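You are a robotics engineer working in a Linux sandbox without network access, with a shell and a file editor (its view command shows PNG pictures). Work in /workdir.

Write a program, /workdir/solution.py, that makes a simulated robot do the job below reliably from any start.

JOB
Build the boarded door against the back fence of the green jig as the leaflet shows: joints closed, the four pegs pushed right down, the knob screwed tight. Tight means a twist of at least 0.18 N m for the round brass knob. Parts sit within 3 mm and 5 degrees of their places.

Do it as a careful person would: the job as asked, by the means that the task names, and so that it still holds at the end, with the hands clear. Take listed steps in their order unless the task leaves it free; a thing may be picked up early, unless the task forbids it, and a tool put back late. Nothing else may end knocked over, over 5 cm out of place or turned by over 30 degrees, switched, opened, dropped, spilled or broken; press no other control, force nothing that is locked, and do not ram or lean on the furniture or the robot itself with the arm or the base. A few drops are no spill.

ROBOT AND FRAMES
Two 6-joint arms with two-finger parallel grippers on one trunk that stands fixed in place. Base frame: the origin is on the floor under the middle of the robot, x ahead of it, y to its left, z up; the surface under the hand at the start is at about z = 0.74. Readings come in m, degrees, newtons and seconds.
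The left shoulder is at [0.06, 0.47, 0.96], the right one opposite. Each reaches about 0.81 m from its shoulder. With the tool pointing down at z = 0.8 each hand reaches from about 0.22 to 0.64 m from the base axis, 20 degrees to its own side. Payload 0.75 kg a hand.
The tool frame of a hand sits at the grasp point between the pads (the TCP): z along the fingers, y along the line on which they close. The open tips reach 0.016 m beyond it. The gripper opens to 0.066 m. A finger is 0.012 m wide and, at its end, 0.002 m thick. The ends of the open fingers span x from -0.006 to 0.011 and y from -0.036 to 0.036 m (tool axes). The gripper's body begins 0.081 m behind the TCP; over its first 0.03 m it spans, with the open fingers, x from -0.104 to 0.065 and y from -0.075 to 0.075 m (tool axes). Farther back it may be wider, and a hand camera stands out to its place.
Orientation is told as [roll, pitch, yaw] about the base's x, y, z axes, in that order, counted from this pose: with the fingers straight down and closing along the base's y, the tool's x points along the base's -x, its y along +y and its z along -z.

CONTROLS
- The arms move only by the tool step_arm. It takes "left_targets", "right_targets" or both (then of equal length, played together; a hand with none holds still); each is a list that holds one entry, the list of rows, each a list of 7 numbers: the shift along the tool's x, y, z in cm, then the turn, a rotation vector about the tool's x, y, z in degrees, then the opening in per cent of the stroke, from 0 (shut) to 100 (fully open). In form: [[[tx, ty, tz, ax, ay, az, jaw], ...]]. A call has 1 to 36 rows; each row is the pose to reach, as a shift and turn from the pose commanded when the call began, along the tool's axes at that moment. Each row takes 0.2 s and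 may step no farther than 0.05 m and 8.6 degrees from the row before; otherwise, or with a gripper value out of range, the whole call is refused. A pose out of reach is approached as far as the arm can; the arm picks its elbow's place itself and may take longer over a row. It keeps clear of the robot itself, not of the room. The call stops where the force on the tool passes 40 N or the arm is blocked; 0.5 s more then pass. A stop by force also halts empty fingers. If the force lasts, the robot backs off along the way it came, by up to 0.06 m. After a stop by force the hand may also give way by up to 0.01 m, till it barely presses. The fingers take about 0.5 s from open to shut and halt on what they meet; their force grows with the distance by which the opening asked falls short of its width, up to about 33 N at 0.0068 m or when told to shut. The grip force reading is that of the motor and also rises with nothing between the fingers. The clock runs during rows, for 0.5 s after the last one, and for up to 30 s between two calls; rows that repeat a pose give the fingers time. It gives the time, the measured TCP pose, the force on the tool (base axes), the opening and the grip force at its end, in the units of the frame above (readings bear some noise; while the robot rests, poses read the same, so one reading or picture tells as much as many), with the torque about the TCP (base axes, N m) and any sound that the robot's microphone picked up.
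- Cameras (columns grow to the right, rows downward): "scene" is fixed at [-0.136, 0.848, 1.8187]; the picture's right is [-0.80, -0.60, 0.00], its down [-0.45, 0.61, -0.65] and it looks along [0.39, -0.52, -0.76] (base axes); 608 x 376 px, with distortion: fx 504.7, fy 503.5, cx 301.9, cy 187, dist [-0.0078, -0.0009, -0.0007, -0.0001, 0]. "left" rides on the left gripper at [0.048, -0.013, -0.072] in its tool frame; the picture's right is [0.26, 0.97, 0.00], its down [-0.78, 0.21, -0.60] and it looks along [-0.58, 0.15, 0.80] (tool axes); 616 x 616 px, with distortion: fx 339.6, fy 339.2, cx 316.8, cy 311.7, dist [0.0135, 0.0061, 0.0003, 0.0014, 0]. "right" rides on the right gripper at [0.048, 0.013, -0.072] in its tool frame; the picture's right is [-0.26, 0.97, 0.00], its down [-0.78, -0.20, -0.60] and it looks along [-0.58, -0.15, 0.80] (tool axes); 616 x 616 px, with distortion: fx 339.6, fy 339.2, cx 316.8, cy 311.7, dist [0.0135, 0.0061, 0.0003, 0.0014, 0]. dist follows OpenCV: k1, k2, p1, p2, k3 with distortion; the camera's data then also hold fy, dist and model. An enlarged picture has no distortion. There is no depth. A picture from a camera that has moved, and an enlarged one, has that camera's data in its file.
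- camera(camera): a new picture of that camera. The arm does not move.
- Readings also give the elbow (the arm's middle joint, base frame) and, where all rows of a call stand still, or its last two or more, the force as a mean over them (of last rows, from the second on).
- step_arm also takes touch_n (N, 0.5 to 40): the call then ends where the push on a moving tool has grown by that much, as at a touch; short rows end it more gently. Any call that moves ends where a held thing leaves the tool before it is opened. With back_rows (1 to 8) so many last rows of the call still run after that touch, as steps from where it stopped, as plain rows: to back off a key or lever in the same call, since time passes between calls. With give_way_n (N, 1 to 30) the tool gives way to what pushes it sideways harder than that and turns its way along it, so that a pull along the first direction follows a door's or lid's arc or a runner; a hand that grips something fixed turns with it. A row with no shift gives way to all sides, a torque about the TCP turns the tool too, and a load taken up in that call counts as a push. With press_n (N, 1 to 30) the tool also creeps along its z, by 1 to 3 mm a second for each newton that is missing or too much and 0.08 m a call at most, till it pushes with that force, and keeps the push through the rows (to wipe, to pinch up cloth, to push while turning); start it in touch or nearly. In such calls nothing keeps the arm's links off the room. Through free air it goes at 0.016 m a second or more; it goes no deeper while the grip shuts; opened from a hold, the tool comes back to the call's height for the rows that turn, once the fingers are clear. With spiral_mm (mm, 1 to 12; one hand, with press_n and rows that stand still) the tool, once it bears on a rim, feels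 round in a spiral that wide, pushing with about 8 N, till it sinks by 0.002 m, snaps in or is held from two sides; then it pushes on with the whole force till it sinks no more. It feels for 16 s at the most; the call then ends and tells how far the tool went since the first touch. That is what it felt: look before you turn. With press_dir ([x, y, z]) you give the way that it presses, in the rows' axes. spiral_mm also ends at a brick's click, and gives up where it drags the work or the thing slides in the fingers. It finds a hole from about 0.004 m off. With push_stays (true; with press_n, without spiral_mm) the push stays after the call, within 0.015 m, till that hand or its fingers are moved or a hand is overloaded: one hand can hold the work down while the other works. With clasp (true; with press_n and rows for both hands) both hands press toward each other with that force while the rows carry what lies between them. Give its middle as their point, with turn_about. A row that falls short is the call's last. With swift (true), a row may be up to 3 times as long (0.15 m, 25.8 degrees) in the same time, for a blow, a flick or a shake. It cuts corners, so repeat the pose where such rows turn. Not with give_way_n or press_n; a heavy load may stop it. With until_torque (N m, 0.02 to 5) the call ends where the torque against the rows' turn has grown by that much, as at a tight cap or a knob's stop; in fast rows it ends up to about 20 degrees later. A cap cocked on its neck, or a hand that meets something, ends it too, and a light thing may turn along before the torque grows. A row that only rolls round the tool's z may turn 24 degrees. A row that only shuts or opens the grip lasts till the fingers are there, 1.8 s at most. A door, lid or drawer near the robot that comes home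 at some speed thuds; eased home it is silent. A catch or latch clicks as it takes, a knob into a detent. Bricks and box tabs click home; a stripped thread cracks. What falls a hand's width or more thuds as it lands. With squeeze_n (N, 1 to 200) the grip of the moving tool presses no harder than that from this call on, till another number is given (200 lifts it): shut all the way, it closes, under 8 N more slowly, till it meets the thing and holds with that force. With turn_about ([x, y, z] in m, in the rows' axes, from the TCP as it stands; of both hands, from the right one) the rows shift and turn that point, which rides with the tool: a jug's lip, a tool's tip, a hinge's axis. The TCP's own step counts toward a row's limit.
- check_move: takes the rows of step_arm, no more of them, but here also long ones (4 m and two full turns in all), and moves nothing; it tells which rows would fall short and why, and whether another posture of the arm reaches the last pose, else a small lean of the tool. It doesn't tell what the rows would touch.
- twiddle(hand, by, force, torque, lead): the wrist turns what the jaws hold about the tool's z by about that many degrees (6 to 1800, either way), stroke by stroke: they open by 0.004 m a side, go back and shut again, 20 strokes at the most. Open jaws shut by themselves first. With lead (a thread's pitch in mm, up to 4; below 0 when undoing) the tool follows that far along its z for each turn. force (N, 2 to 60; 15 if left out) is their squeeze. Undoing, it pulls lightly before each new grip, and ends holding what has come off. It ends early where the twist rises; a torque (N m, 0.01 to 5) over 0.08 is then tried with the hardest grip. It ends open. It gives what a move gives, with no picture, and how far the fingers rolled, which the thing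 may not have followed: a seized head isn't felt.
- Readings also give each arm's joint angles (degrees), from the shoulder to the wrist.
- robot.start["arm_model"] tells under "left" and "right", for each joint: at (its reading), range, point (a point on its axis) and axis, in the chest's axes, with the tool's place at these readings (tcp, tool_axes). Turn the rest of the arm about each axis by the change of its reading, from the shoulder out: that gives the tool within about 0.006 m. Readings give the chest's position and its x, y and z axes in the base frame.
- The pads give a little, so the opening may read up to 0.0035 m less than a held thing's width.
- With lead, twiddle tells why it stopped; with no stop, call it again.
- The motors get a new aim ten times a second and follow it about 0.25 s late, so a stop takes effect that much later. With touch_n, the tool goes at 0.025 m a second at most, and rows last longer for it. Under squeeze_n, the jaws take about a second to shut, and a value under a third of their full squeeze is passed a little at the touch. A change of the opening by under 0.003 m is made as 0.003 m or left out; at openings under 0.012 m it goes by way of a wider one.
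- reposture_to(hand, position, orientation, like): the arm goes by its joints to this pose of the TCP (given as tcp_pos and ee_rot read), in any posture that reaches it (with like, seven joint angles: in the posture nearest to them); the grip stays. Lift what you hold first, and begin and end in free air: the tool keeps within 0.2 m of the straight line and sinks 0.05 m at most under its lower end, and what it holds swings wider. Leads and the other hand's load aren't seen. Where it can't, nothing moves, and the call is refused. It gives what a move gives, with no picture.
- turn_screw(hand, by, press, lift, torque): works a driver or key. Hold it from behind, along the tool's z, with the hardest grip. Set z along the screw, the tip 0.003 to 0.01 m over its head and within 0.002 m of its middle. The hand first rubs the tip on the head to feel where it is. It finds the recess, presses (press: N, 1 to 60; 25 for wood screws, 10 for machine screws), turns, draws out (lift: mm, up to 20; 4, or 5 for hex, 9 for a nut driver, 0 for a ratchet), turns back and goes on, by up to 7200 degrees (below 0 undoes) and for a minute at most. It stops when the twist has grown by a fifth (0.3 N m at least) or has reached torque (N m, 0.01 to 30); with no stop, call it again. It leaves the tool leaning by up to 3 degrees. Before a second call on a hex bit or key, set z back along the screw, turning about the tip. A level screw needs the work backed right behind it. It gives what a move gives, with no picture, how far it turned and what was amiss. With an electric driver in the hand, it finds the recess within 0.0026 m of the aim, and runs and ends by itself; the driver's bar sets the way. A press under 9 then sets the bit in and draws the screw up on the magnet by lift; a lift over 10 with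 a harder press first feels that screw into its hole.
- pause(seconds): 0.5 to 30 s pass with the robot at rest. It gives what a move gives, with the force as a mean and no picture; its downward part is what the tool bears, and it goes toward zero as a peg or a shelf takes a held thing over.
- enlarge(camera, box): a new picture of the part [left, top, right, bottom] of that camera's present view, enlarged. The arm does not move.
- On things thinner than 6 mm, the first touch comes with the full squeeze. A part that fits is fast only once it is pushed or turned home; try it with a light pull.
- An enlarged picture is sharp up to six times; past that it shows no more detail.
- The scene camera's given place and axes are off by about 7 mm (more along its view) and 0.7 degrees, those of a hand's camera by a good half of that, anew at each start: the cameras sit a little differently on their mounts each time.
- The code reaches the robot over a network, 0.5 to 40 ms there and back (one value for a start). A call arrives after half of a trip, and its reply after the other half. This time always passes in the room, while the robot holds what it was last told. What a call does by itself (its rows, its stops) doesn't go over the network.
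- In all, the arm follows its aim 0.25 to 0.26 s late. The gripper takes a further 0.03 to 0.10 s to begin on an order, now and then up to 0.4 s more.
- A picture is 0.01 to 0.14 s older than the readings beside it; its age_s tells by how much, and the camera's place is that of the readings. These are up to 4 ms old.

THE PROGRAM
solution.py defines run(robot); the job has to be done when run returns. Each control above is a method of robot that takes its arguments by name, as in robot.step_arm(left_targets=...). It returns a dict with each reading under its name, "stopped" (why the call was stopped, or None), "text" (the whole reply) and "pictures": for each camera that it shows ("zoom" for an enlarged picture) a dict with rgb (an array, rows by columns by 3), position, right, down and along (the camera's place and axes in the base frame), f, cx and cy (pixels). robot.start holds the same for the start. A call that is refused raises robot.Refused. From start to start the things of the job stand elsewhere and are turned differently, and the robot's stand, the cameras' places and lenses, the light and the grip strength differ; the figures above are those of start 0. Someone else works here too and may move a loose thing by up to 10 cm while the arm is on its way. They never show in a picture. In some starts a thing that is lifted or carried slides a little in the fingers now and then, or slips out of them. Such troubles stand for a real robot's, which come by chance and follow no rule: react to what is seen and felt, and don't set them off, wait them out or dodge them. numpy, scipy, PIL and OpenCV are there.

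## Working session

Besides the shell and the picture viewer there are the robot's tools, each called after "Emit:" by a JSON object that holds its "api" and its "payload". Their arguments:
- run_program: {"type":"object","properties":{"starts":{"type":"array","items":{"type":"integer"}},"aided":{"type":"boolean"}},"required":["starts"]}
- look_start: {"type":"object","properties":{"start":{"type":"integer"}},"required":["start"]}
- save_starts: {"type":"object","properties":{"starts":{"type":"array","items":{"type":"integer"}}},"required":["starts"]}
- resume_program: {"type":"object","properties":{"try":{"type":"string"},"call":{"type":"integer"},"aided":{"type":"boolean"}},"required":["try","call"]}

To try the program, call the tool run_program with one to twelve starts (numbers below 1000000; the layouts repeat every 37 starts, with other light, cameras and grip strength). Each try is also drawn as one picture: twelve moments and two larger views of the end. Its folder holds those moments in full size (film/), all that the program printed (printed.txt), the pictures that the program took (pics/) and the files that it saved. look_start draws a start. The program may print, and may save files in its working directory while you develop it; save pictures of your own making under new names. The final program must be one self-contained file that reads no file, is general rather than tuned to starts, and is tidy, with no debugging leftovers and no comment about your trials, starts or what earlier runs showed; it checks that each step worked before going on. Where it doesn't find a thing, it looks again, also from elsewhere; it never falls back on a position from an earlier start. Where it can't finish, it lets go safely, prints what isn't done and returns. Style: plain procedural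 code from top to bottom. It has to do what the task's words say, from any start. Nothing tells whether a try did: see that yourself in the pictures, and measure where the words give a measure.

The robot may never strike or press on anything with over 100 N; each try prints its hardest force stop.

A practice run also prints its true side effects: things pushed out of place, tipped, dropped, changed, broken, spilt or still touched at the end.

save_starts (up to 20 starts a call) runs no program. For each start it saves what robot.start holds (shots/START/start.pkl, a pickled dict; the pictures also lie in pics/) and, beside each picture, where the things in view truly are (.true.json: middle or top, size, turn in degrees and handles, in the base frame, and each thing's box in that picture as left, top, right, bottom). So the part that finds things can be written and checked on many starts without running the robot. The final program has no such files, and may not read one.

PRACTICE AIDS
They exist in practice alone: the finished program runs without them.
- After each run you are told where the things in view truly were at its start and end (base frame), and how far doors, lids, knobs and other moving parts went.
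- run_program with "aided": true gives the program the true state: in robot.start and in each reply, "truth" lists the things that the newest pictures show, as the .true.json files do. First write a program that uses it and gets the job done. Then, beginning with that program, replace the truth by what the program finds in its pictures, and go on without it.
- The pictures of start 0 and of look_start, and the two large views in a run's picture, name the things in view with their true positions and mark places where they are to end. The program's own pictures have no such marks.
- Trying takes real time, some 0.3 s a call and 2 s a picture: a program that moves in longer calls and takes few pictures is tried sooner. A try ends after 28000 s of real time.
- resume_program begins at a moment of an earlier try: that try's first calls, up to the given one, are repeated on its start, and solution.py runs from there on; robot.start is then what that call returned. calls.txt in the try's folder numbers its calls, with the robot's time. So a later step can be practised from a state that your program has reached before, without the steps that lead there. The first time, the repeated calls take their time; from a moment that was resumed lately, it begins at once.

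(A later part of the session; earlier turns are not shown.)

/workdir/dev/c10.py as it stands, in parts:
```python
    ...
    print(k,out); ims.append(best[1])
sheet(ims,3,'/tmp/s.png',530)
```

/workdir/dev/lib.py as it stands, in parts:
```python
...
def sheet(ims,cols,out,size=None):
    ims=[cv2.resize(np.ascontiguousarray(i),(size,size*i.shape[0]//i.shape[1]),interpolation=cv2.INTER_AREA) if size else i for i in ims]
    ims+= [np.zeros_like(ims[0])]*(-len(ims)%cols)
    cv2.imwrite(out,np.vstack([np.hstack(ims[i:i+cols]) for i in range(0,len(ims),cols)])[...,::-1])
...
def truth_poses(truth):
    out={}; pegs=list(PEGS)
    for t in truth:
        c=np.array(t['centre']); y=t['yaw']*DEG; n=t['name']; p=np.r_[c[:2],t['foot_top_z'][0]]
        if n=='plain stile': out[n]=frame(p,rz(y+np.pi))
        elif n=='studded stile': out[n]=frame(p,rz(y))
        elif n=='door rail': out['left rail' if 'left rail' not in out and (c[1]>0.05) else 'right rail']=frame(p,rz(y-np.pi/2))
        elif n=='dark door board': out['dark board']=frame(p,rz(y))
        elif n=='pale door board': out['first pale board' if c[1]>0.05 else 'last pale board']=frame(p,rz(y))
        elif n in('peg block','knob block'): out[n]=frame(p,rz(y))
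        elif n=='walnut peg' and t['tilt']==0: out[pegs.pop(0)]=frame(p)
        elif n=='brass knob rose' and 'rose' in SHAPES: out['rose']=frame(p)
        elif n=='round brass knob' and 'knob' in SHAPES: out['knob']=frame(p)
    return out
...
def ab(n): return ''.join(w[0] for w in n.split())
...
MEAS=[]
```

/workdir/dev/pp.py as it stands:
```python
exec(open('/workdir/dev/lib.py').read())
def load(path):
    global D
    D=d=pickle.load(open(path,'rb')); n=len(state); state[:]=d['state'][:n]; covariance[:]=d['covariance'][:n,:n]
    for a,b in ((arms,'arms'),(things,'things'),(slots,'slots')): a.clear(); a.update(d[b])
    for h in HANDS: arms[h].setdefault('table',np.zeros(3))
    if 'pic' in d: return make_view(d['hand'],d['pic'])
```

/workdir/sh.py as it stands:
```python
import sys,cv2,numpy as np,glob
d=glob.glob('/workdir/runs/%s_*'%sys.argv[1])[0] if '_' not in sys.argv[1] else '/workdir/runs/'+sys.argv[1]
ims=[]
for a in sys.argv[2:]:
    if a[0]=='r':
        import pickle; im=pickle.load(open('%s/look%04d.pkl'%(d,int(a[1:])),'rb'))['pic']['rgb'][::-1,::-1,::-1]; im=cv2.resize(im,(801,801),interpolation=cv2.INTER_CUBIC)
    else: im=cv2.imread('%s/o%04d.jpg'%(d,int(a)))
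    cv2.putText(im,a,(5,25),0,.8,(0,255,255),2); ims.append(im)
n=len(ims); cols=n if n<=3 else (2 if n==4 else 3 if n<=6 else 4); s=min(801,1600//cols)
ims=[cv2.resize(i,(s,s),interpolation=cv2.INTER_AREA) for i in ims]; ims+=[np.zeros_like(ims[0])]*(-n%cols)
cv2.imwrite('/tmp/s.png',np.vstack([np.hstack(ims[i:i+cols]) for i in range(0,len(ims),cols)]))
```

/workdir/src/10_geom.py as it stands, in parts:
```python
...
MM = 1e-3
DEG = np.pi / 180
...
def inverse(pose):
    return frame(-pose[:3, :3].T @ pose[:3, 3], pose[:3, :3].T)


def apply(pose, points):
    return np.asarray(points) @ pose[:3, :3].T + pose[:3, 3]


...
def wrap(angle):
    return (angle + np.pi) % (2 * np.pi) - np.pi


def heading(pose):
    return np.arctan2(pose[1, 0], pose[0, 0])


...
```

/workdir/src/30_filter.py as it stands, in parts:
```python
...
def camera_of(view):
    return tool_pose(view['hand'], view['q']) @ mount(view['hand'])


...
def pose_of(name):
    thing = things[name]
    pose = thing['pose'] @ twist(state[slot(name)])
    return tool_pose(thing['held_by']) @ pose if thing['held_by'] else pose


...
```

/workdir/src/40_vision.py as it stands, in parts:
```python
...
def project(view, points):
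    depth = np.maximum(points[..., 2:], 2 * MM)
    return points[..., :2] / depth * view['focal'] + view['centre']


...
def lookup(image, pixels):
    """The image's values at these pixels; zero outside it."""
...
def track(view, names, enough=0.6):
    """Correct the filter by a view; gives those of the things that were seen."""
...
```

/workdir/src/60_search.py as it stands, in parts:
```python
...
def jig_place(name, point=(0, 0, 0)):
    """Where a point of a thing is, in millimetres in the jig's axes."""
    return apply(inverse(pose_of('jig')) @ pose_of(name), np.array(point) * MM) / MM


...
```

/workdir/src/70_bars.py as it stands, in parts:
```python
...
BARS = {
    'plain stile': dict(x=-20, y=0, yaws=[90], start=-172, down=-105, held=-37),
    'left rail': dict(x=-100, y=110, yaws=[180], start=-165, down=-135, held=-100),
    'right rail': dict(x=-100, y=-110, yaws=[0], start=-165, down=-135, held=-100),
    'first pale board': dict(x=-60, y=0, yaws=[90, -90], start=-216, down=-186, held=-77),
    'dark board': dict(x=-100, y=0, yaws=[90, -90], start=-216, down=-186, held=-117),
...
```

```bash
cd /workdir && export OMP_NUM_THREADS=1 && awk '/===== dark board/{f=1} f' runs/027_start2/trace.txt | sed -n 22,60p | grep -v " err " | cut -c1-130; cat > dev/g1.py <<'E'
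exec(open('/workdir/dev/pp.py').read())
for n in sys.argv[2:]:
    v=load(f'runs/{sys.argv[1]}/look{int(n):04d}.pkl'); names=[b for b in BARS if abs(jig_place(b)[1])<130]; track(v,['jig']+names)
    print(n,' '.join('%s(%.1f,%.1f,%.1f)' % (ab(b), *jig_place(b)[:2], wrap(2*(heading(pose_of(b)) - heading(pose_of('jig'))-BARS[b]['yaws'][0]*DEG))/2 / DEG) for b in names),MEAS[-1])
    print('    ',[(ab(t['name']),np.round(np.array(t['centre'])*1e3).tolist(),t['yaw'],t['tilt']) for t in D['seen'] if abs(t['centre'][1]-pose_of('jig')[1,3])<.13 and 'leaf' not in t['name']])
E
python3 dev/g1.py 027_start2 277 299 309 359 370 387; ls runs/027_start2/o03[0-7]*.jpg | tr '\n' ' ' | sed 's/runs.027_start2.//g'
```

```text
c295 t600 glide left [331.6 -17.8 776.1] miss [ 0.7 -0.1 -0.2] 0.1 F [ 1.  -1.8  1. ] o 38.6
c296 t602 glide left [361.7 -17.7 775.1] miss [-0.4 -0.6  1.6] 0.3 F [-5.7  7.4  1. ] o 38.6
c297 t603 glide left [361.7 -17.7 772.6] miss [ 2.1 -1.1  1.7] 0.5 F [-0.7  3.1  1.7] o 38.6
c299 t605   v299 j:1.00 lr:0.78 db:0.97 /7
c301 t607 # down [-183.1   -1.3    0.4]
c302 t609 glide left [378.1 -17.7 773.2] miss [-8.  -3.6  1.4] 1.2 F [-7.5  6.5  3. ] o 38.6
c302 t609 # stroke -169.1 [-177.3   -2.4    0.4] [-7.5  6.5  3. ]
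c303 t610 glide left [377.9 -17.7 773.2] miss [-7.4 -3.8  1.3] 1.3 F [-9.6 11.3  4.3] o 38.7
c303 t610 # stroke -169.3 [-176.9   -2.6    0.3] [-9.6 11.3  4.3]
c304 t612 glide left [370.3 -18.9 773.1] miss [-0.9 -1.6  1.4] 0.6 F [ 5.2 -8.2 -3.3] o 38.6
c306 t615 glide left [369.3 -20.8 809.7] miss [-0.3 -1.1  1.3] 0.3 F [ 0.3 -0.5 -3.6] o 46.6
c307 t617 glide left [369.  -21.9 820.1] miss [0.8 0.1 1.9] 0.3 F [ 1.6 -1.  -2.5] o 46.6
c310 t621   v310 j:0.98 ps:0.79 lr:0.77 rr:0.84 fpb:1.00 db:0.92 /3
c312 t627 glide left [335.  -22.7 800.4] miss [-1.   0.9  0.1] 0.4 F [ 1.3 -2.9  1.9] o 65.6
c314 t630 glide left [335.  -22.7 775.4] miss [-0.5  0.2 -1.1] 0.3 F [-3.9  7.   2.8] o 0.0
c315 t633 STOP stopped in row 14 (left hand): the force on the tool passed its limit at 43 N (the readings are from after the stop
c318 t638 glide left [383.6 -17.6 815.1] miss [ 2.3 -3.5 16.2] 2.6 F [ 1.2 -2.1 -3.2] o 6.0
c322 t647 glide right [ 298.4 -460.8 1041.9] miss [-0.9  0.2 -0.3] 0.1 F [-0.3  0.3 -2.9] o 66.0
c327 t656   v327 j:0.92 /2
c329 t659   v329 j:0.98 /0
c334 t670   v334 j:0.90 /1
c336 t674   v336 j:0.94 ps:0.89 ss:0.73 lr:0.90 rr:0.76 l:0.77 fpb:0.82 /23
c336 t674   v336 db:0.90 /1
c340 t686   v340 j:0.98 ps:0.83 lr:0.93 l:0.53 fpb:0.90 pb:0.87 p1:1.00 p2:1.00 p3:0.97 p4:0.98 /9
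c340 t686   v340 j:0.98 ps:0.83 lr:0.93 fpb:0.90 pb:0.87 p1:1.00 p2:1.00 p3:0.97 p4:0.98 /7
c340 t686   v340 db:0.95 /1
c341 t689 glide right [411.9 -25.6 795. ] miss [-1.5 -0.2 -0.8] 0.4 F [-1.8 -2.1  2.2] o 58.0
c342 t690 glide right [411.9 -25.6 795. ] miss [-0.4 -0.6 -0.8] 0.3 F [ 0.8  0.3 -2.3] o 58.0
c343 t691 glide right [411.9 -25.6 775. ] miss [ 0.7 -1.9 -0.6] 0.4 F [-1.8 -1.8  2. ] o 58.0
c344 t692 glide right [411.9 -25.6 775. ] miss [0.5 0.  0.9] 0.2 F [-2.3 -2.5 -1.3] o 58.0
c347 t696 glide right [411.9 -24.5 828.6] miss [-1.6 -0.1 -3.5] 0.6 F [ 1.1  1.9 -6.3] o 38.7
c349 t700 glide right [331.3 -23.3 812.1] miss [0.5 0.  0.8] 0.3 F [0.8 0.9 2.3] o 38.7
c350 t700   v350 j:0.85 lr:0.52 fpb:0.92 /14
277 ps(-19.7,0.6,-0.1) lr(-99.4,110.9,0.1) rr(-100.1,-110.1,0.3) fpb(-61.2,0.2,-0.0) j:0.96 ps:0.87 lr:0.80 rr:0.85 /2
     [('ps', [525.0, -24.0, 762.0], -90.0, 0), ('dr', [445.0, 86.0, 762.0], -90.0, 0), ('dr', [445.0, -135.0, 762.0], 90.0, 0), ('pdb', [485.0, -25.0, 760.0], 90.0, 0)]
299 ps(-19.8,0.6,-0.1) lr(-99.7,110.9,0.1) rr(-100.2,-110.2,0.3) fpb(-59.2,0.2,0.0) db(-184.5,-1.1,0.2) j:1.00 lr:0.78 db:0.97 /7
     [('ps', [525.0, -24.0, 762.0], -90.0, 0), ('dr', [445.0, 86.0, 762.0], -90.0, 0), ('dr', [445.0, -135.0, 762.0], 90.0, 0), ('pdb', [485.0, -25.0, 760.0], 90.0, 0), ('ddb', [361.0, -26.0, 760.0], -90.0, 0)]
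o0310.jpg o0327.jpg o0329.jpg o0334.jpg o0336.jpg o0340.jpg o0350.jpg o0354.jpg o0359.jpg o0370.jpg Traceback (most recent call last):
  File "/workdir/dev/g1.py", line 3, in <module>
    v=load(f'runs/{sys.argv[1]}/look{int(n):04d}.pkl'); names=[b for b in BARS if abs(jig_place(b)[1])<130]; track(v,['jig']+names)
  File "<string>", line 4, in load
FileNotFoundError: [Errno 2] No such file or directory: 'runs/027_start2/look0309.pkl'
```

```bash
cd /workdir && export OMP_NUM_THREADS=1 && python3 dev/g1.py 027_start2 310 336 340 359 370; cat > dev/g2.py <<'E'
exec(open('/workdir/dev/pp.py').read())
# crops round the rail mouths
ims=[]
for n in sys.argv[2:]:
    v=load(f'runs/{sys.argv[1]}/look{int(n):04d}.pkl'); track(v,['jig','plain stile','left rail','right rail'])
    for s in (1,-1):
        X,Y=np.meshgrid(np.arange(70,125,.14)*s,np.arange(-135,-190,-.14)); P=apply(pose_of('jig'),np.dstack([Y,X,np.full(X.shape,14)])*MM)
        im=np.ascontiguousarray(lookup(v['rgb'],project(v,apply(inverse(camera_of(v)),P))).clip(0,255).astype(np.uint8)); cv2.putText(im,f'{n} {s}',(3,14),0,.5,(255,0,0),1); ims.append(im)
sheet(ims,4,'/tmp/s.png')
E
python3 dev/g2.py 027_start2 299 310 336 340 359 370
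```

```text
310 ps(-19.7,0.5,0.2) lr(-100.3,110.7,-0.0) rr(-100.2,-110.1,0.2) fpb(-59.4,0.4,0.1) db(-178.6,-1.7,-0.9) j:0.98 ps:0.75 lr:0.77 rr:0.84 fpb:0.99 db:0.93 /3
     [('ps', [525.0, -24.0, 762.0], -90.0, 0), ('dr', [445.0, 86.0, 762.0], -90.0, 0), ('dr', [445.0, -135.0, 762.0], 90.0, 0), ('pdb', [485.0, -25.0, 760.0], 90.0, 0), ('ddb', [367.0, -27.0, 760.0], -91.0, 0)]
336 ps(-20.2,0.7,-0.0) lr(-100.5,110.8,-0.0) rr(-100.6,-110.3,0.4) fpb(-59.6,0.5,-0.0) db(-136.2,-2.2,-23.5) j:0.97 ps:0.88 lr:0.88 rr:0.77 fpb:0.84 db:0.90 /18
     [('ps', [525.0, -24.0, 762.0], -90.0, 0), ('dr', [445.0, 85.0, 762.0], -90.0, 0), ('dr', [445.0, -135.0, 762.0], 91.0, 0), ('pdb', [485.0, -25.0, 760.0], 90.0, 0), ('ddb', [409.0, -27.0, 760.0], -113.0, 0)]
340 ps(-20.2,0.6,-0.0) lr(-100.5,110.9,0.0) rr(-100.6,-110.3,0.4) fpb(-59.6,0.6,-0.0) db(-136.3,-2.1,-23.5) j:1.00 ps:0.84 lr:0.93 fpb:0.96 db:0.94 /6
     [('ps', [525.0, -24.0, 762.0], -90.0, 0), ('dr', [445.0, 85.0, 762.0], -90.0, 0), ('dr', [445.0, -135.0, 762.0], 91.0, 0), ('pdb', [485.0, -25.0, 760.0], 90.0, 0), ('ddb', [409.0, -27.0, 760.0], -113.0, 0)]
359 ps(-20.3,0.7,0.0) lr(-100.8,110.8,0.0) rr(-100.6,-110.3,0.4) fpb(-59.7,0.5,0.0) db(-183.5,-1.2,-0.4) lr:0.84 db:0.96 /42
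     [('ps', [524.0, -25.0, 762.0], -89.0, 0), ('dr', [440.0, 85.0, 762.0], -89.0, 0), ('dr', [445.0, -135.0, 762.0], 91.0, 0), ('pdb', [481.0, -24.0, 760.0], 90.0, 0), ('ddb', [359.0, -28.0, 760.0], -90.0, 0)]
370 ps(-19.8,0.6,0.0) lr(-104.4,110.5,0.3) rr(-100.1,-108.9,-0.2) fpb(-59.6,0.6,0.0) db(-178.5,0.0,-0.8) j:0.89 ps:0.90 lr:0.87 rr:0.96 db:0.89 /22
     [('ps', [525.0, -24.0, 762.0], -90.0, 0), ('dr', [440.0, 85.0, 762.0], -90.0, 0), ('dr', [445.0, -134.0, 762.0], 90.0, 0), ('pdb', [481.0, -24.0, 760.0], 90.0, 0), ('ddb', [367.0, -26.0, 760.0], -91.0, 0)]
```

View /tmp/s.png

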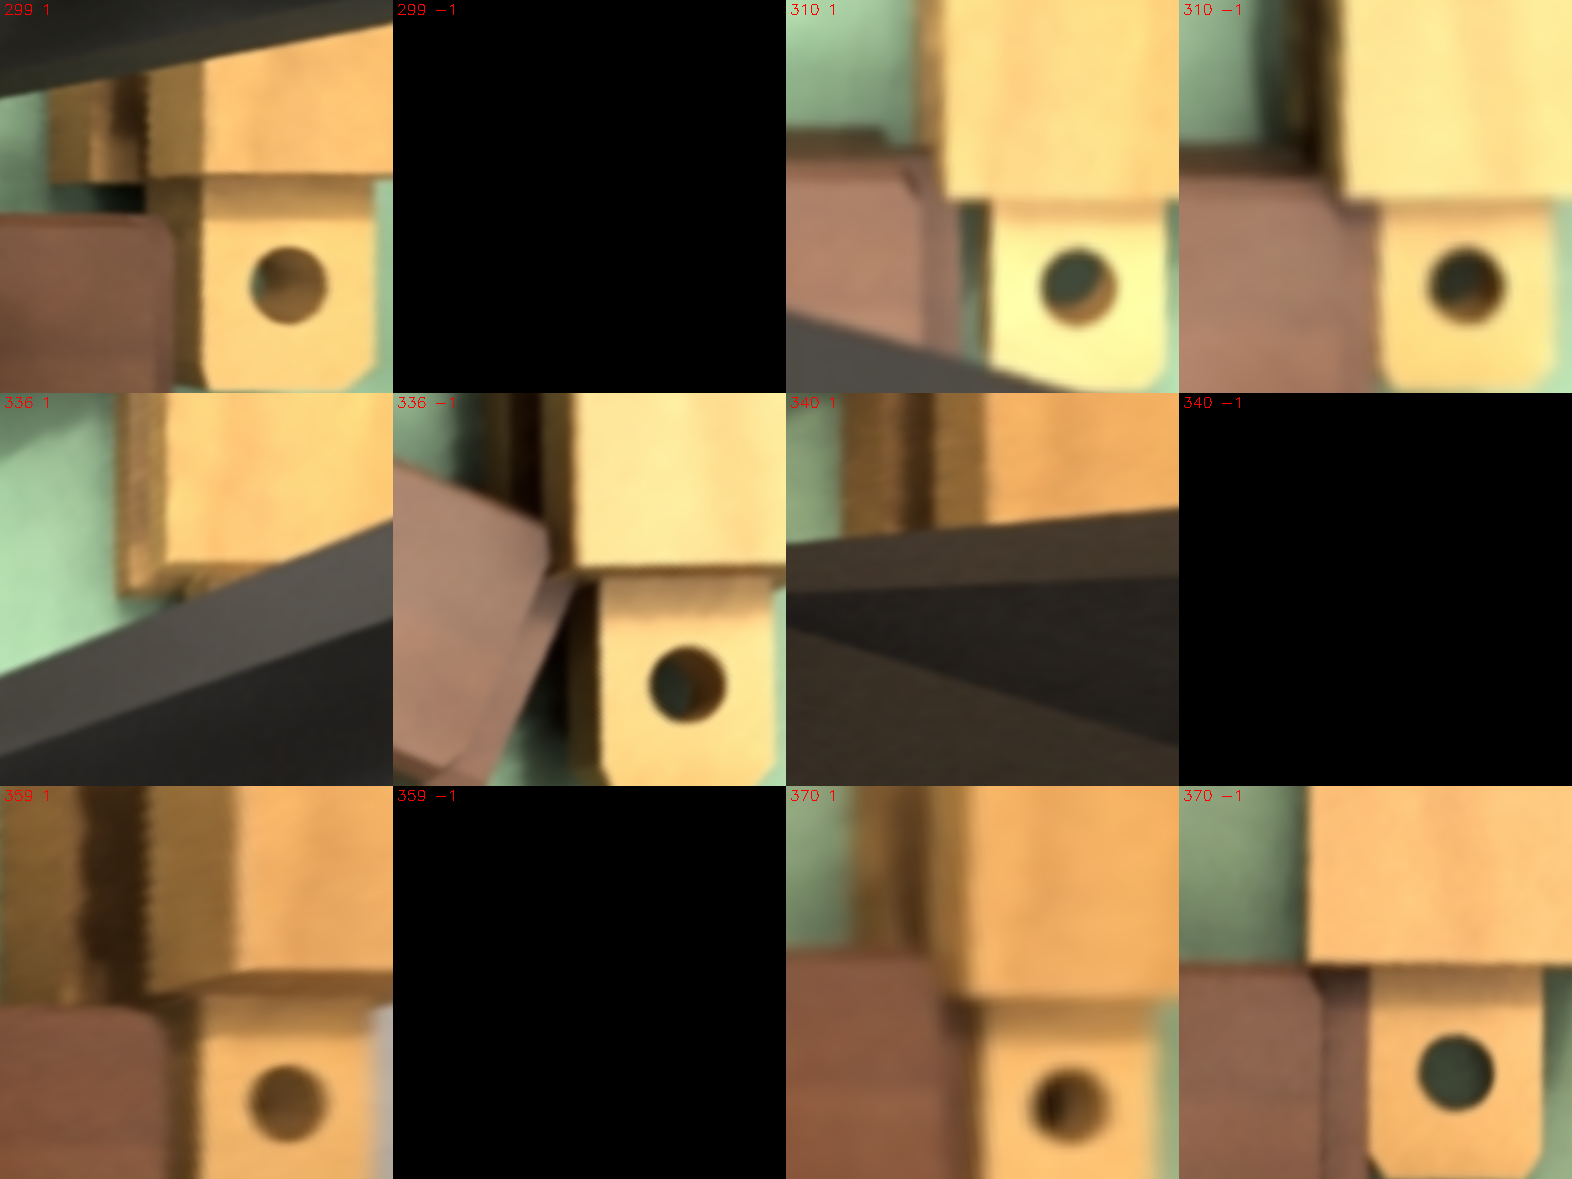

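```bash
cd /workdir && grep -E "^c2(6[0-9]|7[0-9]|8[0-9]|9[0-2]) " runs/027_start8/trace.txt | grep -E " v[0-9]" | cut -c1-110; echo; awk '/===== right rail/{f=1} f' runs/027_start15/trace.txt | head -32 | grep -v glide | cut -c1-110; echo; for s in 2 8 15; do awk '/===== knob/{f=1} f' runs/027_start$s/trace.txt | grep -E "#|STOP| k:" | head -42 | sed -E 's/ t[0-9]+ +#?/ /; s/ +/ /g' | cut -c1-100 | tr '\n' ';'; echo; echo; done
```

```text
c266 t522   v266 j:0.96 ps:0.85 lr:0.98 rr:0.95 fpb:0.38 /9
c266 t522   v266 j:0.96 ps:0.85 lr:0.98 rr:0.96 /3
c270 t533   v270 j:0.98 ps:0.82 lr:0.82 rr:0.91 fpb:0.54 /4
c270 t533   v270 j:0.98 ps:0.82 lr:0.80 rr:0.91 /4
c272 t537   v272 j:0.94 ps:0.87 lr:0.85 rr:0.94 fpb:0.53 /4
c272 t537   v272 j:0.93 ps:0.87 lr:0.83 rr:0.94 /2
c283 t557   v283 j:0.97 /1
c286 t564   v286 j:0.99 /1
c288 t570   v288 j:0.93 ps:0.89 ss:0.80 lr:0.77 rr:0.93 l:0.73 kb:0.94 k:1.00 r:0.94 /4
c288 t570   v288 fpb:0.50 /5
c290 t574   v290 j:0.98 ps:0.73 ss:0.80 lr:0.91 rr:0.60 l:0.72 kb:0.87 /20
c290 t574   v290 fpb:0.95 /1
c292 t578   v292 j:0.96 ps:0.95 lr:0.81 rr:0.68 fpb:0.90 /3

c195 t428 ===== right rail
c201 t443   v201 ss:0.68 l:0.87 lpb:0.56 kb:0.81 k:0.97 r:0.86 /17
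c201 t443   v201 ss:0.68 l:0.87 kb:0.83 k:0.98 r:0.86 /13
c201 t443     err ss(-6.5,-2.7) kb(-7.8,-4.6) k(-7.0,-4.9) r(-6.7,-4.8)
c201 t443   v201 rr:0.76 /1
c201 t443     err rr(-8.2,-2.4)
c209 t456   v209 j:0.94 ps:0.94 /5
c209 t456     err ps(-4.6,-3.4)
c209 t456   v209 rr:0.68 /0
c209 t456   v209 rr:0.68 /0
c209 t456   v209 rr:0.68 /0
c226 t486   v226 j:0.95 /0
c228 t490   v228 j:0.99 /0
c233 t500   v233 ss:0.76 lpb:0.86 kb:1.00 /2
c233 t500     err ss(-6.4,-2.8) lpb(-9.0,-3.6) kb(-7.6,-4.6)
c233 t500   v233 rr:0.68 /0
c235 t504   v235 j:0.56 ss:0.87 lpb:1.00 kb:0.77 k:0.89 r:0.90 /5
c235 t504   v235 ss:0.87 lpb:1.00 kb:0.79 k:0.89 r:0.90 /5
c235 t504     err ss(-6.4,-2.8) lpb(-9.2,-3.9) kb(-7.6,-4.6) k(-6.8,-4.9) r(-6.5,-4.6)
c235 t504   v235 rr:0.88 /0
c235 t504     err rr(-6.8,-2.7)

c650 plan knob [(np.float64(0.2), 'right', 4)];c654 v654 k:0.91 /2;c663 v663 k:0.90 /0;c663 over knob [ 9.4 14.8 14.4] 0.5;c665 v665 k:0.90 /1;c665 over knob [-1.1 0.2 7. ] 0.3;c670 dip [0.1 0.8 3.1] -> [ 0.3 0.8 -3.9] [ 0.5 -0.6 4.7];c676 v676 j:1.00 ss:0.71 k:0.89 /6;c683 knob 5.6 160 3.9 [] [-181.3 1.3 0.3];c688 v688 j:1.00 ss:0.69 k:0.85 /2;c697 knob 4.9 160 3.7 [] [-181.8 1.3 0.3];c702 v702 j:1.00 ss:1.00 k:0.82 /13;c709 knob 3.5 160 4.0 [] [-182.5 1.3 0.3];c714 v714 j:1.00 ss:0.53 k:0.82 /21;c724 knob 2.2 160 4.1 [] [-183.4 5.8 0.4];c729 v729 j:1.00 ss:1.00 k:0.84 /36;c739 knob 1.1 160 4.2 [] [-184.7 6.6 0.5];c744 v744 j:1.00 ss:0.57 k:0.85 /23;c759 knob 0.7 160 4.2 [] [-187.2 7.2 0.6];c764 v764 j:1.00 ss:0.99 k:0.90 /37;c773 knob -0.3 -12.0 4.1 [24.9 33.8 33. 28.8 33.8] [-187.8 7.9 0.6];c776 v776 k:0.28 /9;c776 v776 k:0.30 /15;c776 v776 k:0.61 /44;c779 v779 k:0.26 /6;c779 v779 k:0.45 /27;c779 v779 k:0.47 /46;c781 v781 k:0.24 /1;c781 v781 k:0.35 /9;c781 v781 k:0.19 /2;c798 v798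 k:0.41 /2;c800 v800 k:0.40 /2;c802 v802 k:0.33 /1;c804 v804 k:0.39 /1;c806 v806 k:0.34 /5;c808 v808 k:0.45 /2;c810 v810 k:0.45 /2;c812 v812 k:0.39 /2;c814 v814 k:0.52 /9;c817 v817 k:0.32 /10;c819 v819 k:0.32 /11;c821 v821 k:0.20 /33;

c598 plan knob [(np.float64(0.5), 'right', 4)];c601 v601 k:0.92 /4;c610 v610 k:0.88 /0;c610 over knob [10.6 14.3 15.6] 0.1;c614 v614 k:0.94 /1;c614 over knob [ 0.8 -0.8 7.3] 0.3;c620 dip [0.3 0.5 3.7] -> [ 0.1 0.3 -4. ] [3.8 3.8 5.9];c626 v626 j:1.00 ss:0.70 k:0.89 /13;c633 knob 4.3 160 6.0 [] [-180. 1.7 0.1];c638 v638 j:1.00 ss:1.00 k:0.85 /3;c647 knob 3.6 160 5.8 [] [-180.4 1.7 0.1];c652 v652 j:1.00 ss:1.00 k:0.85 /2;c661 knob 2.7 160 6.2 [] [-180.5 1.7 0.1];c666 v666 j:1.00 ss:1.00 k:0.84 /4;c673 knob 2.0 160 6.4 [] [-180.8 1.7 0.2];c678 v678 j:1.00 ss:1.00 k:0.86 /13;c689 knob 0.7 160 6.3 [] [-181.1 1.7 0.3];c694 v694 j:1.00 ss:0.62 k:0.87 /9;c705 knob 0.2 160 6.5 [] [-182.9 1.7 0.3];c710 v710 j:1.00 ss:0.48 k:0.90 /15;c710 v710 j:1.00 k:0.90 /8;c723 knob -0.8 -12.1 6.4 [17.6 19.5 20.7 19.5 19.5] [-182.8 1.7 0.4];c728 v728 j:1.00 ss:0.50 k:0.92 /19;c737 knob -0.9 -92.3 6.4 [26.6 19.5 35.6 30.6 31.6] [-187.5 9.6 0.4];c740 v740 k:0.29 /7;c740 v740 k:0.31 /1;c740 v740 k:0.27 /1;c743 v743 k:0.22 /1;c743 v743 k:0.29 /2;c743 v743 k:0.28 /6;c745 v745 k:0.24 /6;c745 v745 k:0.19 /4;c745 v745 k:0.37 /9;c766 v766 k:0.44 /2;c768 v768 k:0.35 /2;c770 v770 k:0.35 /2;c772 v772 k:0.32 /1;c774 v774 k:0.36 /3;c777 v777 k:0.35 /4;c779 v779 k:0.38 /1;c782 v782 k:0.44 /2;c784 v784 k:0.36 /10;

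c613 plan knob [(np.float64(1.7), 'right', 4)];c617 v617 k:0.96 /9;c625 STOP stopped in row 5 (right hand): the held thing left the tool; the commanded pose is now the;c645 v645 l:0.95 k:0.09 /5;c652 v652 k:0.45 /2;c655 v655 k:0.46 /1;c657 v657 k:0.33 /9;c659 v659 k:0.33 /2;c661 v661 k:0.38 /1;c663 v663 k:0.49 /1;c666 v666 k:0.44 /2;c669 v669 k:0.42 /2;c671 v671 k:0.45 /9;c675 v675 k:0.45 /9;c677 v677 k:0.46 /9;c679 v679 k:0.40 /9;c682 v682 k:0.55 /8;c684 v684 k:0.46 /7;c686 v686 k:0.45 /8;c689 v689 k:0.45 /9;c691 v691 k:0.50 /7;c693 v693 k:0.41 /13;c696 v696 k:0.40 /12;c699 v699 k:0.44 /22;c712 v712 k:0.46 /2;c715 v715 k:0.45 /2;c717 v717 k:0.41 /2;c719 v719 k:0.39 /1;c722 v722 k:0.48 /3;c724 v724 k:0.49 /3;c726 v726 k:0.42 /1;c728 v728 k:0.38 /3;c730 v730 k:0.38 /3;c733 v733 k:0.40 /16;c735 v735 k:0.44 /12;c738 v738 k:0.48 /4;c740 v740 k:0.49 /5;c742 v742 k:0.43 /4;c745 v745 k:0.49 /5;c747 v747 k:0.47 /5;c750 v750 k:0.44 /3;c752 v752 k:0.44 /3;
```

```bash
cd /workdir && python3 - <<'E'
import cv2,numpy as np
ims=[]
for d,n in (('8',266),('15',209),('2',702),('2',714),('2',764),('2',776),('15',617),('15',652),('15',661)):
    im=cv2.imread(f'runs/027_start{d}/o{n:04d}.jpg'); cv2.putText(im,f'{d}:{n}',(5,25),0,.8,(0,255,255),2); ims.append(cv2.resize(im,(600,600),interpolation=cv2.INTER_AREA))
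cv2.imwrite('/tmp/s.png',np.vstack([np.hstack(ims[i:i+3]) for i in (0,3,6)]))
E
grep -E "^c6(1[7-9]|2[0-9]) " runs/027_start15/trace.txt | cut -c1-140; awk '/===== knob/{f=1} f' runs/027_start15/trace.txt | grep -E "#" | sed -E 's/ t[0-9]+ +#?/ /; s/ +/ /g' | cut -c1-100
```

```text
c617 t1111   v617 l:0.95 kb:0.78 /23
c617 t1111     err kb(-8.6,-5.4)
c617 t1111   v617 k:0.96 /9
c617 t1111     err k(-9.1,-4.9)
c619 t1114 glide right [ 629.9 -342.2  810. ] miss [ 0.  -0.3 -0.8] 0.2 F [0.9 1.4 1.2] o 45.7
c620 t1116 glide right [ 630.5 -342.1  794. ] miss [ 0.5 -0.3  0.1] 0.1 F [1.  0.3 1.2] o 45.7
c623 t1120 glide right [ 630.7 -341.8  815.2] miss [-1.5 -0.2 -3.1] 0.2 F [ 1.1 -0.5 -4.1] o 26.6
c624 t1121 glide right [ 629.1 -342.   831.2] miss [-0.1  0.3 -1.5] 0.2 F [ 5.   1.5 -4. ] o 26.6
c625 t1123 STOP stopped in row 5 (right hand): the held thing left the tool; the commanded pose is now the measured one
c628 t1128 glide right [ 558.6 -214.5  870.4] miss [ 3.   2.5 15.3] 1.6 F [ 0.5  0.4 -4.2] o 36.0
c613 plan knob [(np.float64(1.7), 'right', 4)]
c819 point knob 62.3
c819 plan knob [(np.float64(11.5), 'right', 4), (np.float64(4.6), 'right', 40), (np.float64(4.0), 'r
c834 over knob [16.2 -1.5 7.3] 1.6
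c836 over knob [-0.7 -1.4 7.5] 1.3
c841 plan knob [(np.float64(0.4), 'left', 4)]
c858 over knob [ 8.1 -15.8 16.2] 0.2
c860 over knob [0. 0.2 6.9] 0.1
c862 dip [0.1 0.2 3.5] -> [-0.1 0.6 -4.2] [-5. 6.2 4.5]
c875 knob 4.9 160 7.6 [] [-180.7 -0.6 0.1]
c890 knob 3.8 160 8.3 [] [-180.3 -1. 0.1]
c907 knob 2.7 160 8.0 [] [-180.6 0.1 0.2]
c920 knob 2.1 160 7.8 [] [-181.3 1.6 0.2]
c937 knob 1.2 160 7.6 [] [-181.5 1.2 0.2]
c953 knob 0.3 160 7.6 [] [-181.8 0.3 0.2]
c968 knob -0.2 -13.2 7.2 [12.8 21.8 23.8 21.8 22.8] [-182.6 1.5 0.3]
c983 knob -0.8 -92.9 7.4 [29.6 39.6 28.6 28.6 38.7] [-182.8 2.1 0.3]
c986 rise knob [0.3 1.7 0.1]
c986 done knob ps+-17 ss+-178 dr+-96 dr--99
c991 push left [-2.9 -1.6 0.5] [-8.3 6.6 3.7]
c992 squeeze left [-2.8 -2.5 0.3] [-12. -2.6 -1.3]
c999 push left [-2.5 -0.7 -1.4] [-6.4 8.3 1.8]
c1000 squeeze left [-1.9 -0.5 -1. ] [-14.6 3.1 -0.4]
```

View /tmp/s.png

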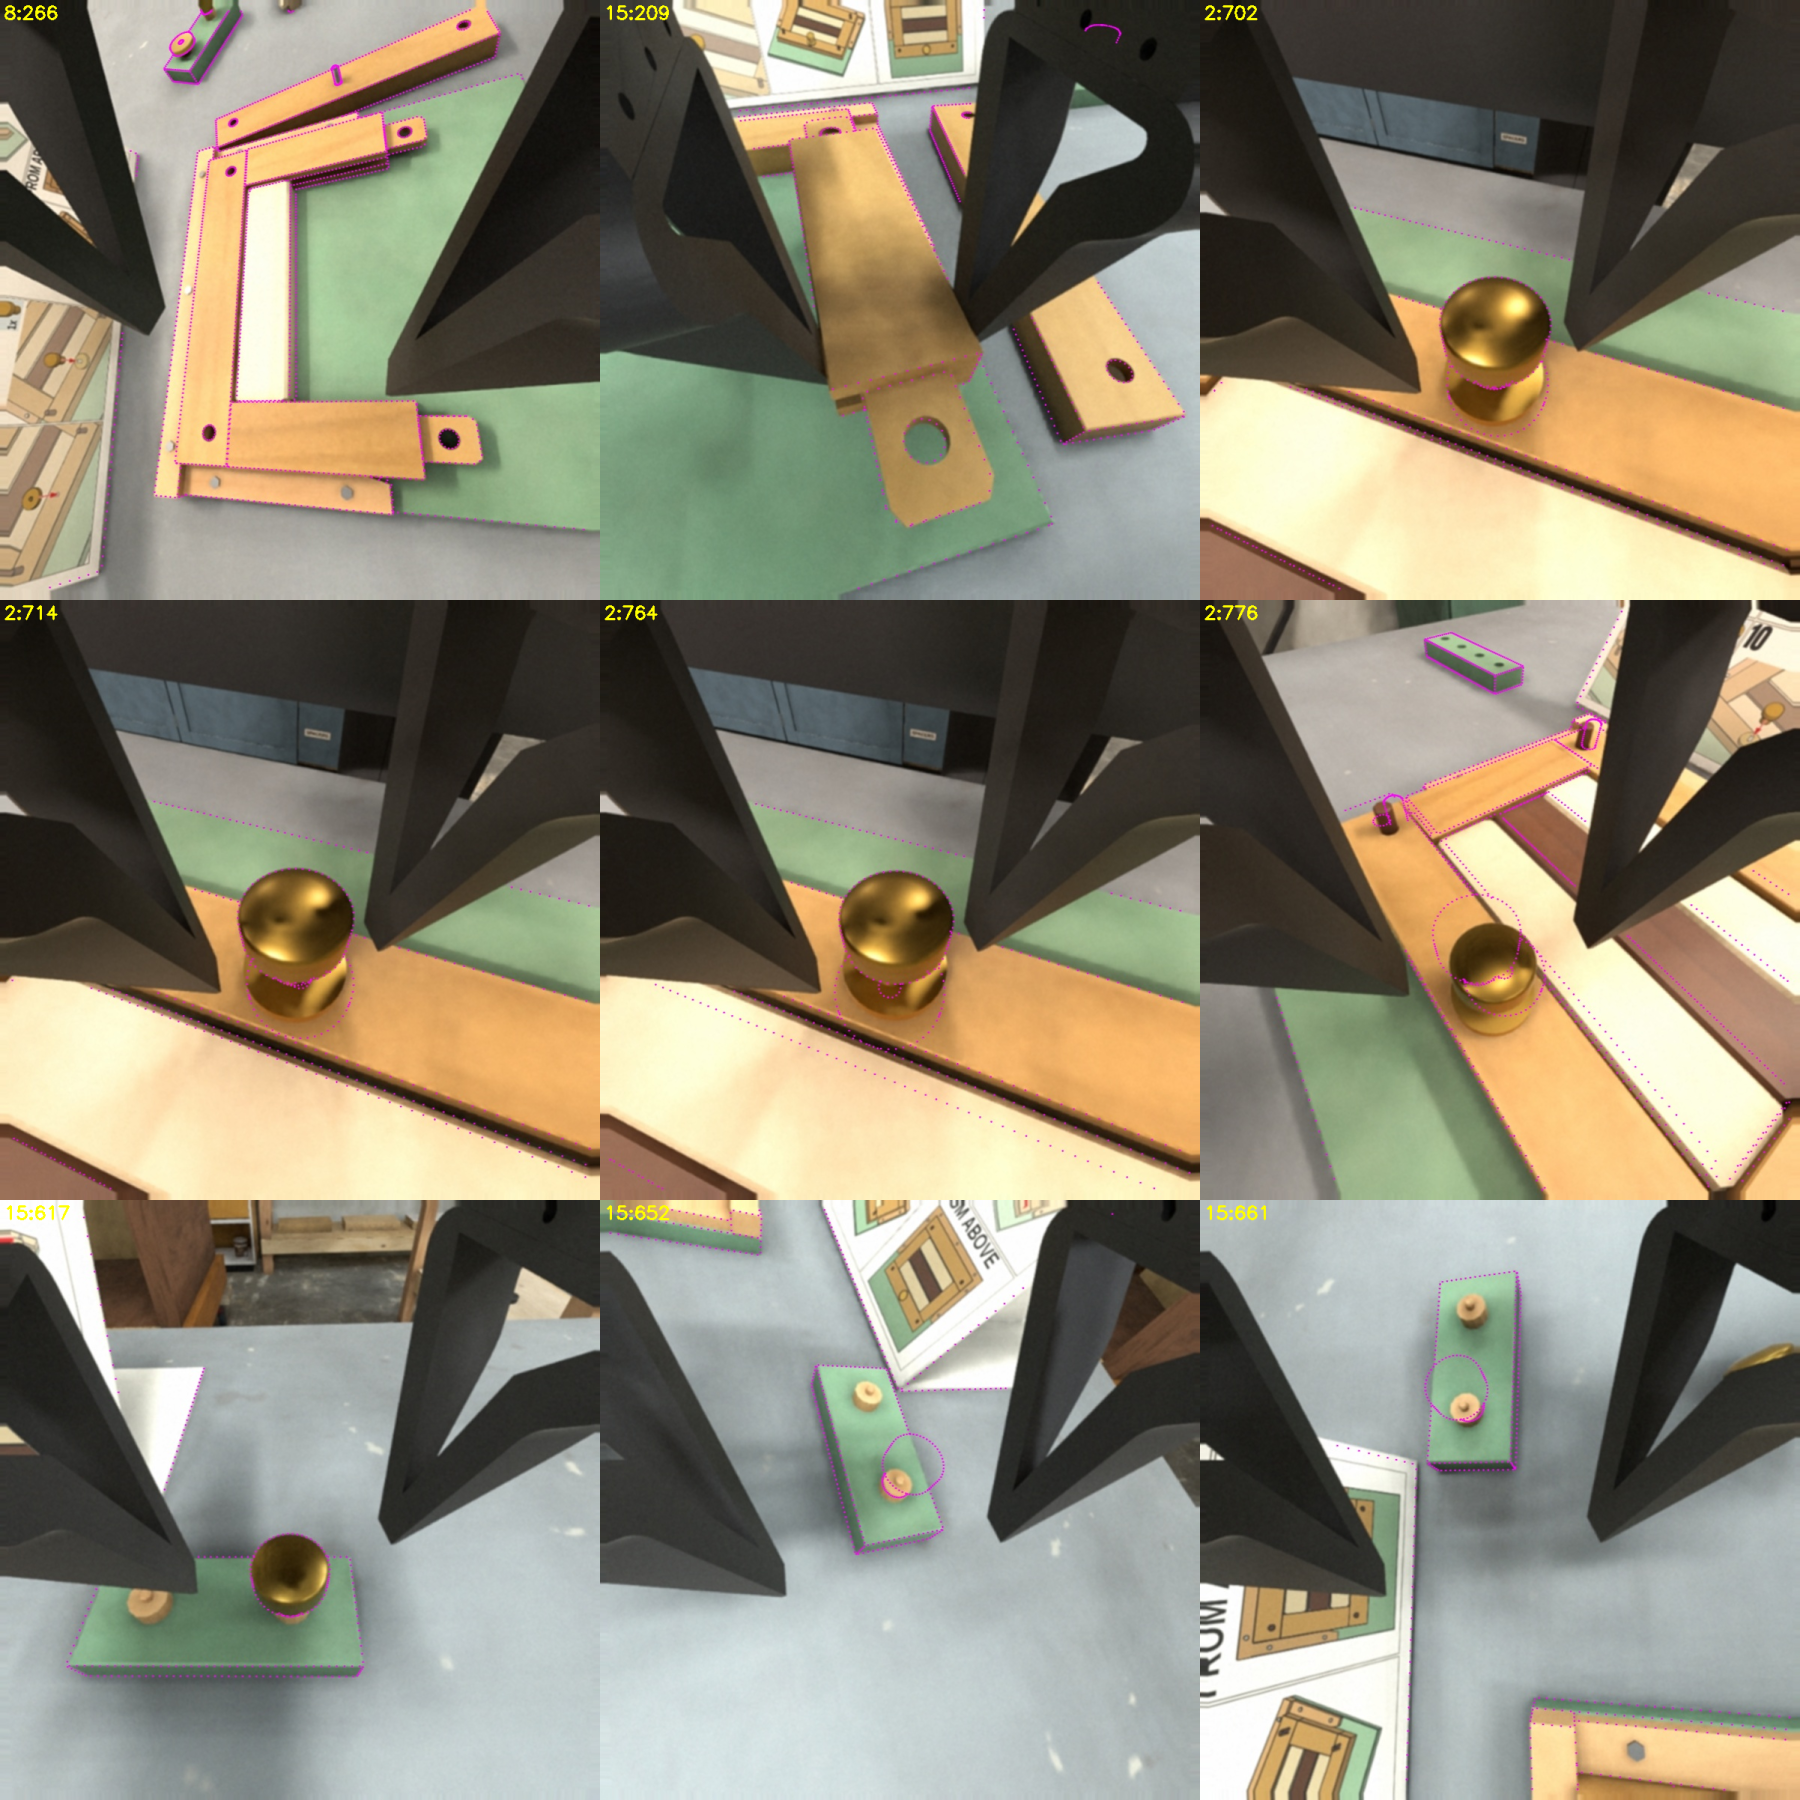

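```bash
cd /workdir && for s in 2 8 15; do ls -l --time-style=+%H:%M runs/027_start$s/cp_*.pkl | awk '{print $6, $7}' | sed 's/runs.*cp_//; s/.pkl//' | sort | tr '\n' ';'; echo; done; grep -E "^c(7[5-9][0-9]|8[01][0-9]) " runs/027_start15/trace.txt | grep -E " k:" | sed -E 's/ t[0-9]+ +#?/ /; s/ +/ /g' | tr '\n' ';'; python3 sh.py 027_start15 666 675 682 693 752 800 808 812 2>&1 | tail -1;  ls runs/027_start15/o08[01]*.jpg | sed 's/runs.027_start15.//' | tr '\n' ' '
```

```text
23:20 survey;23:21 plain_stile;23:22 left_rail;23:23 right_rail;23:24 first_pale_board;23:29 dark_board;23:30 last_pale_board;23:32 studded_stile;23:33 peg_1;23:34 peg_2;23:35 peg_3;23:36 peg_4;23:36 rose;
23:19 survey;23:20 plain_stile;23:21 left_rail;23:22 right_rail;23:25 first_pale_board;23:26 dark_board;23:28 last_pale_board;23:29 studded_stile;23:30 peg_1;23:32 peg_2;23:33 peg_3;23:34 peg_4;23:35 rose;
23:20 survey;23:21 plain_stile;23:22 left_rail;23:25 right_rail;23:26 first_pale_board;23:28 dark_board;23:29 last_pale_board;23:31 studded_stile;23:32 peg_1;23:33 peg_2;23:34 peg_3;23:35 peg_4;23:36 rose;23:50 knob;
c750 v750 k:0.44 /3;c752 v752 k:0.44 /3;c754 v754 k:0.52 /2;c758 v758 k:0.43 /3;c787 v787 k:0.48 /1;c790 v790 k:0.46 /2;c794 v794 k:0.48 /3;c796 v796 k:0.38 /1;c799 v799 k:0.40 /3;c801 v801 k:0.50 /1;c804 v804 k:0.45 /2;c807 v807 k:0.57 /2;c809 v809 k:0.59 /11;c811 v811 k:0.62 /6;c814 v814 k:1.00 /14;c816 v816 k:0.95 /2;c819 v819 k:0.97 /0;c819 v819 k:0.35 /2;
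o0801.jpg o0804.jpg o0807.jpg o0809.jpg o0811.jpg o0814.jpg o0816.jpg 
```

```bash
cd /workdir && ls runs/027_start15/o0[67]*.jpg | sed 's/runs.027_start15.o0//; s/.jpg//' | tr '\n' ' '; python3 sh.py 027_start15 675 684 693 699 726 750 807 814
```

```text
602 604 613 617 637 640 642 645 647 650 652 655 657 659 661 663 666 669 671 675 677 679 682 684 686 689 691 693 696 699 701 703 705 708 710 712 715 717 719 722 724 726 728 730 733 735 738 740 742 745 747 750 752 754 758 763 767 771 776 780 783 785 787 790 794 796 799 
```

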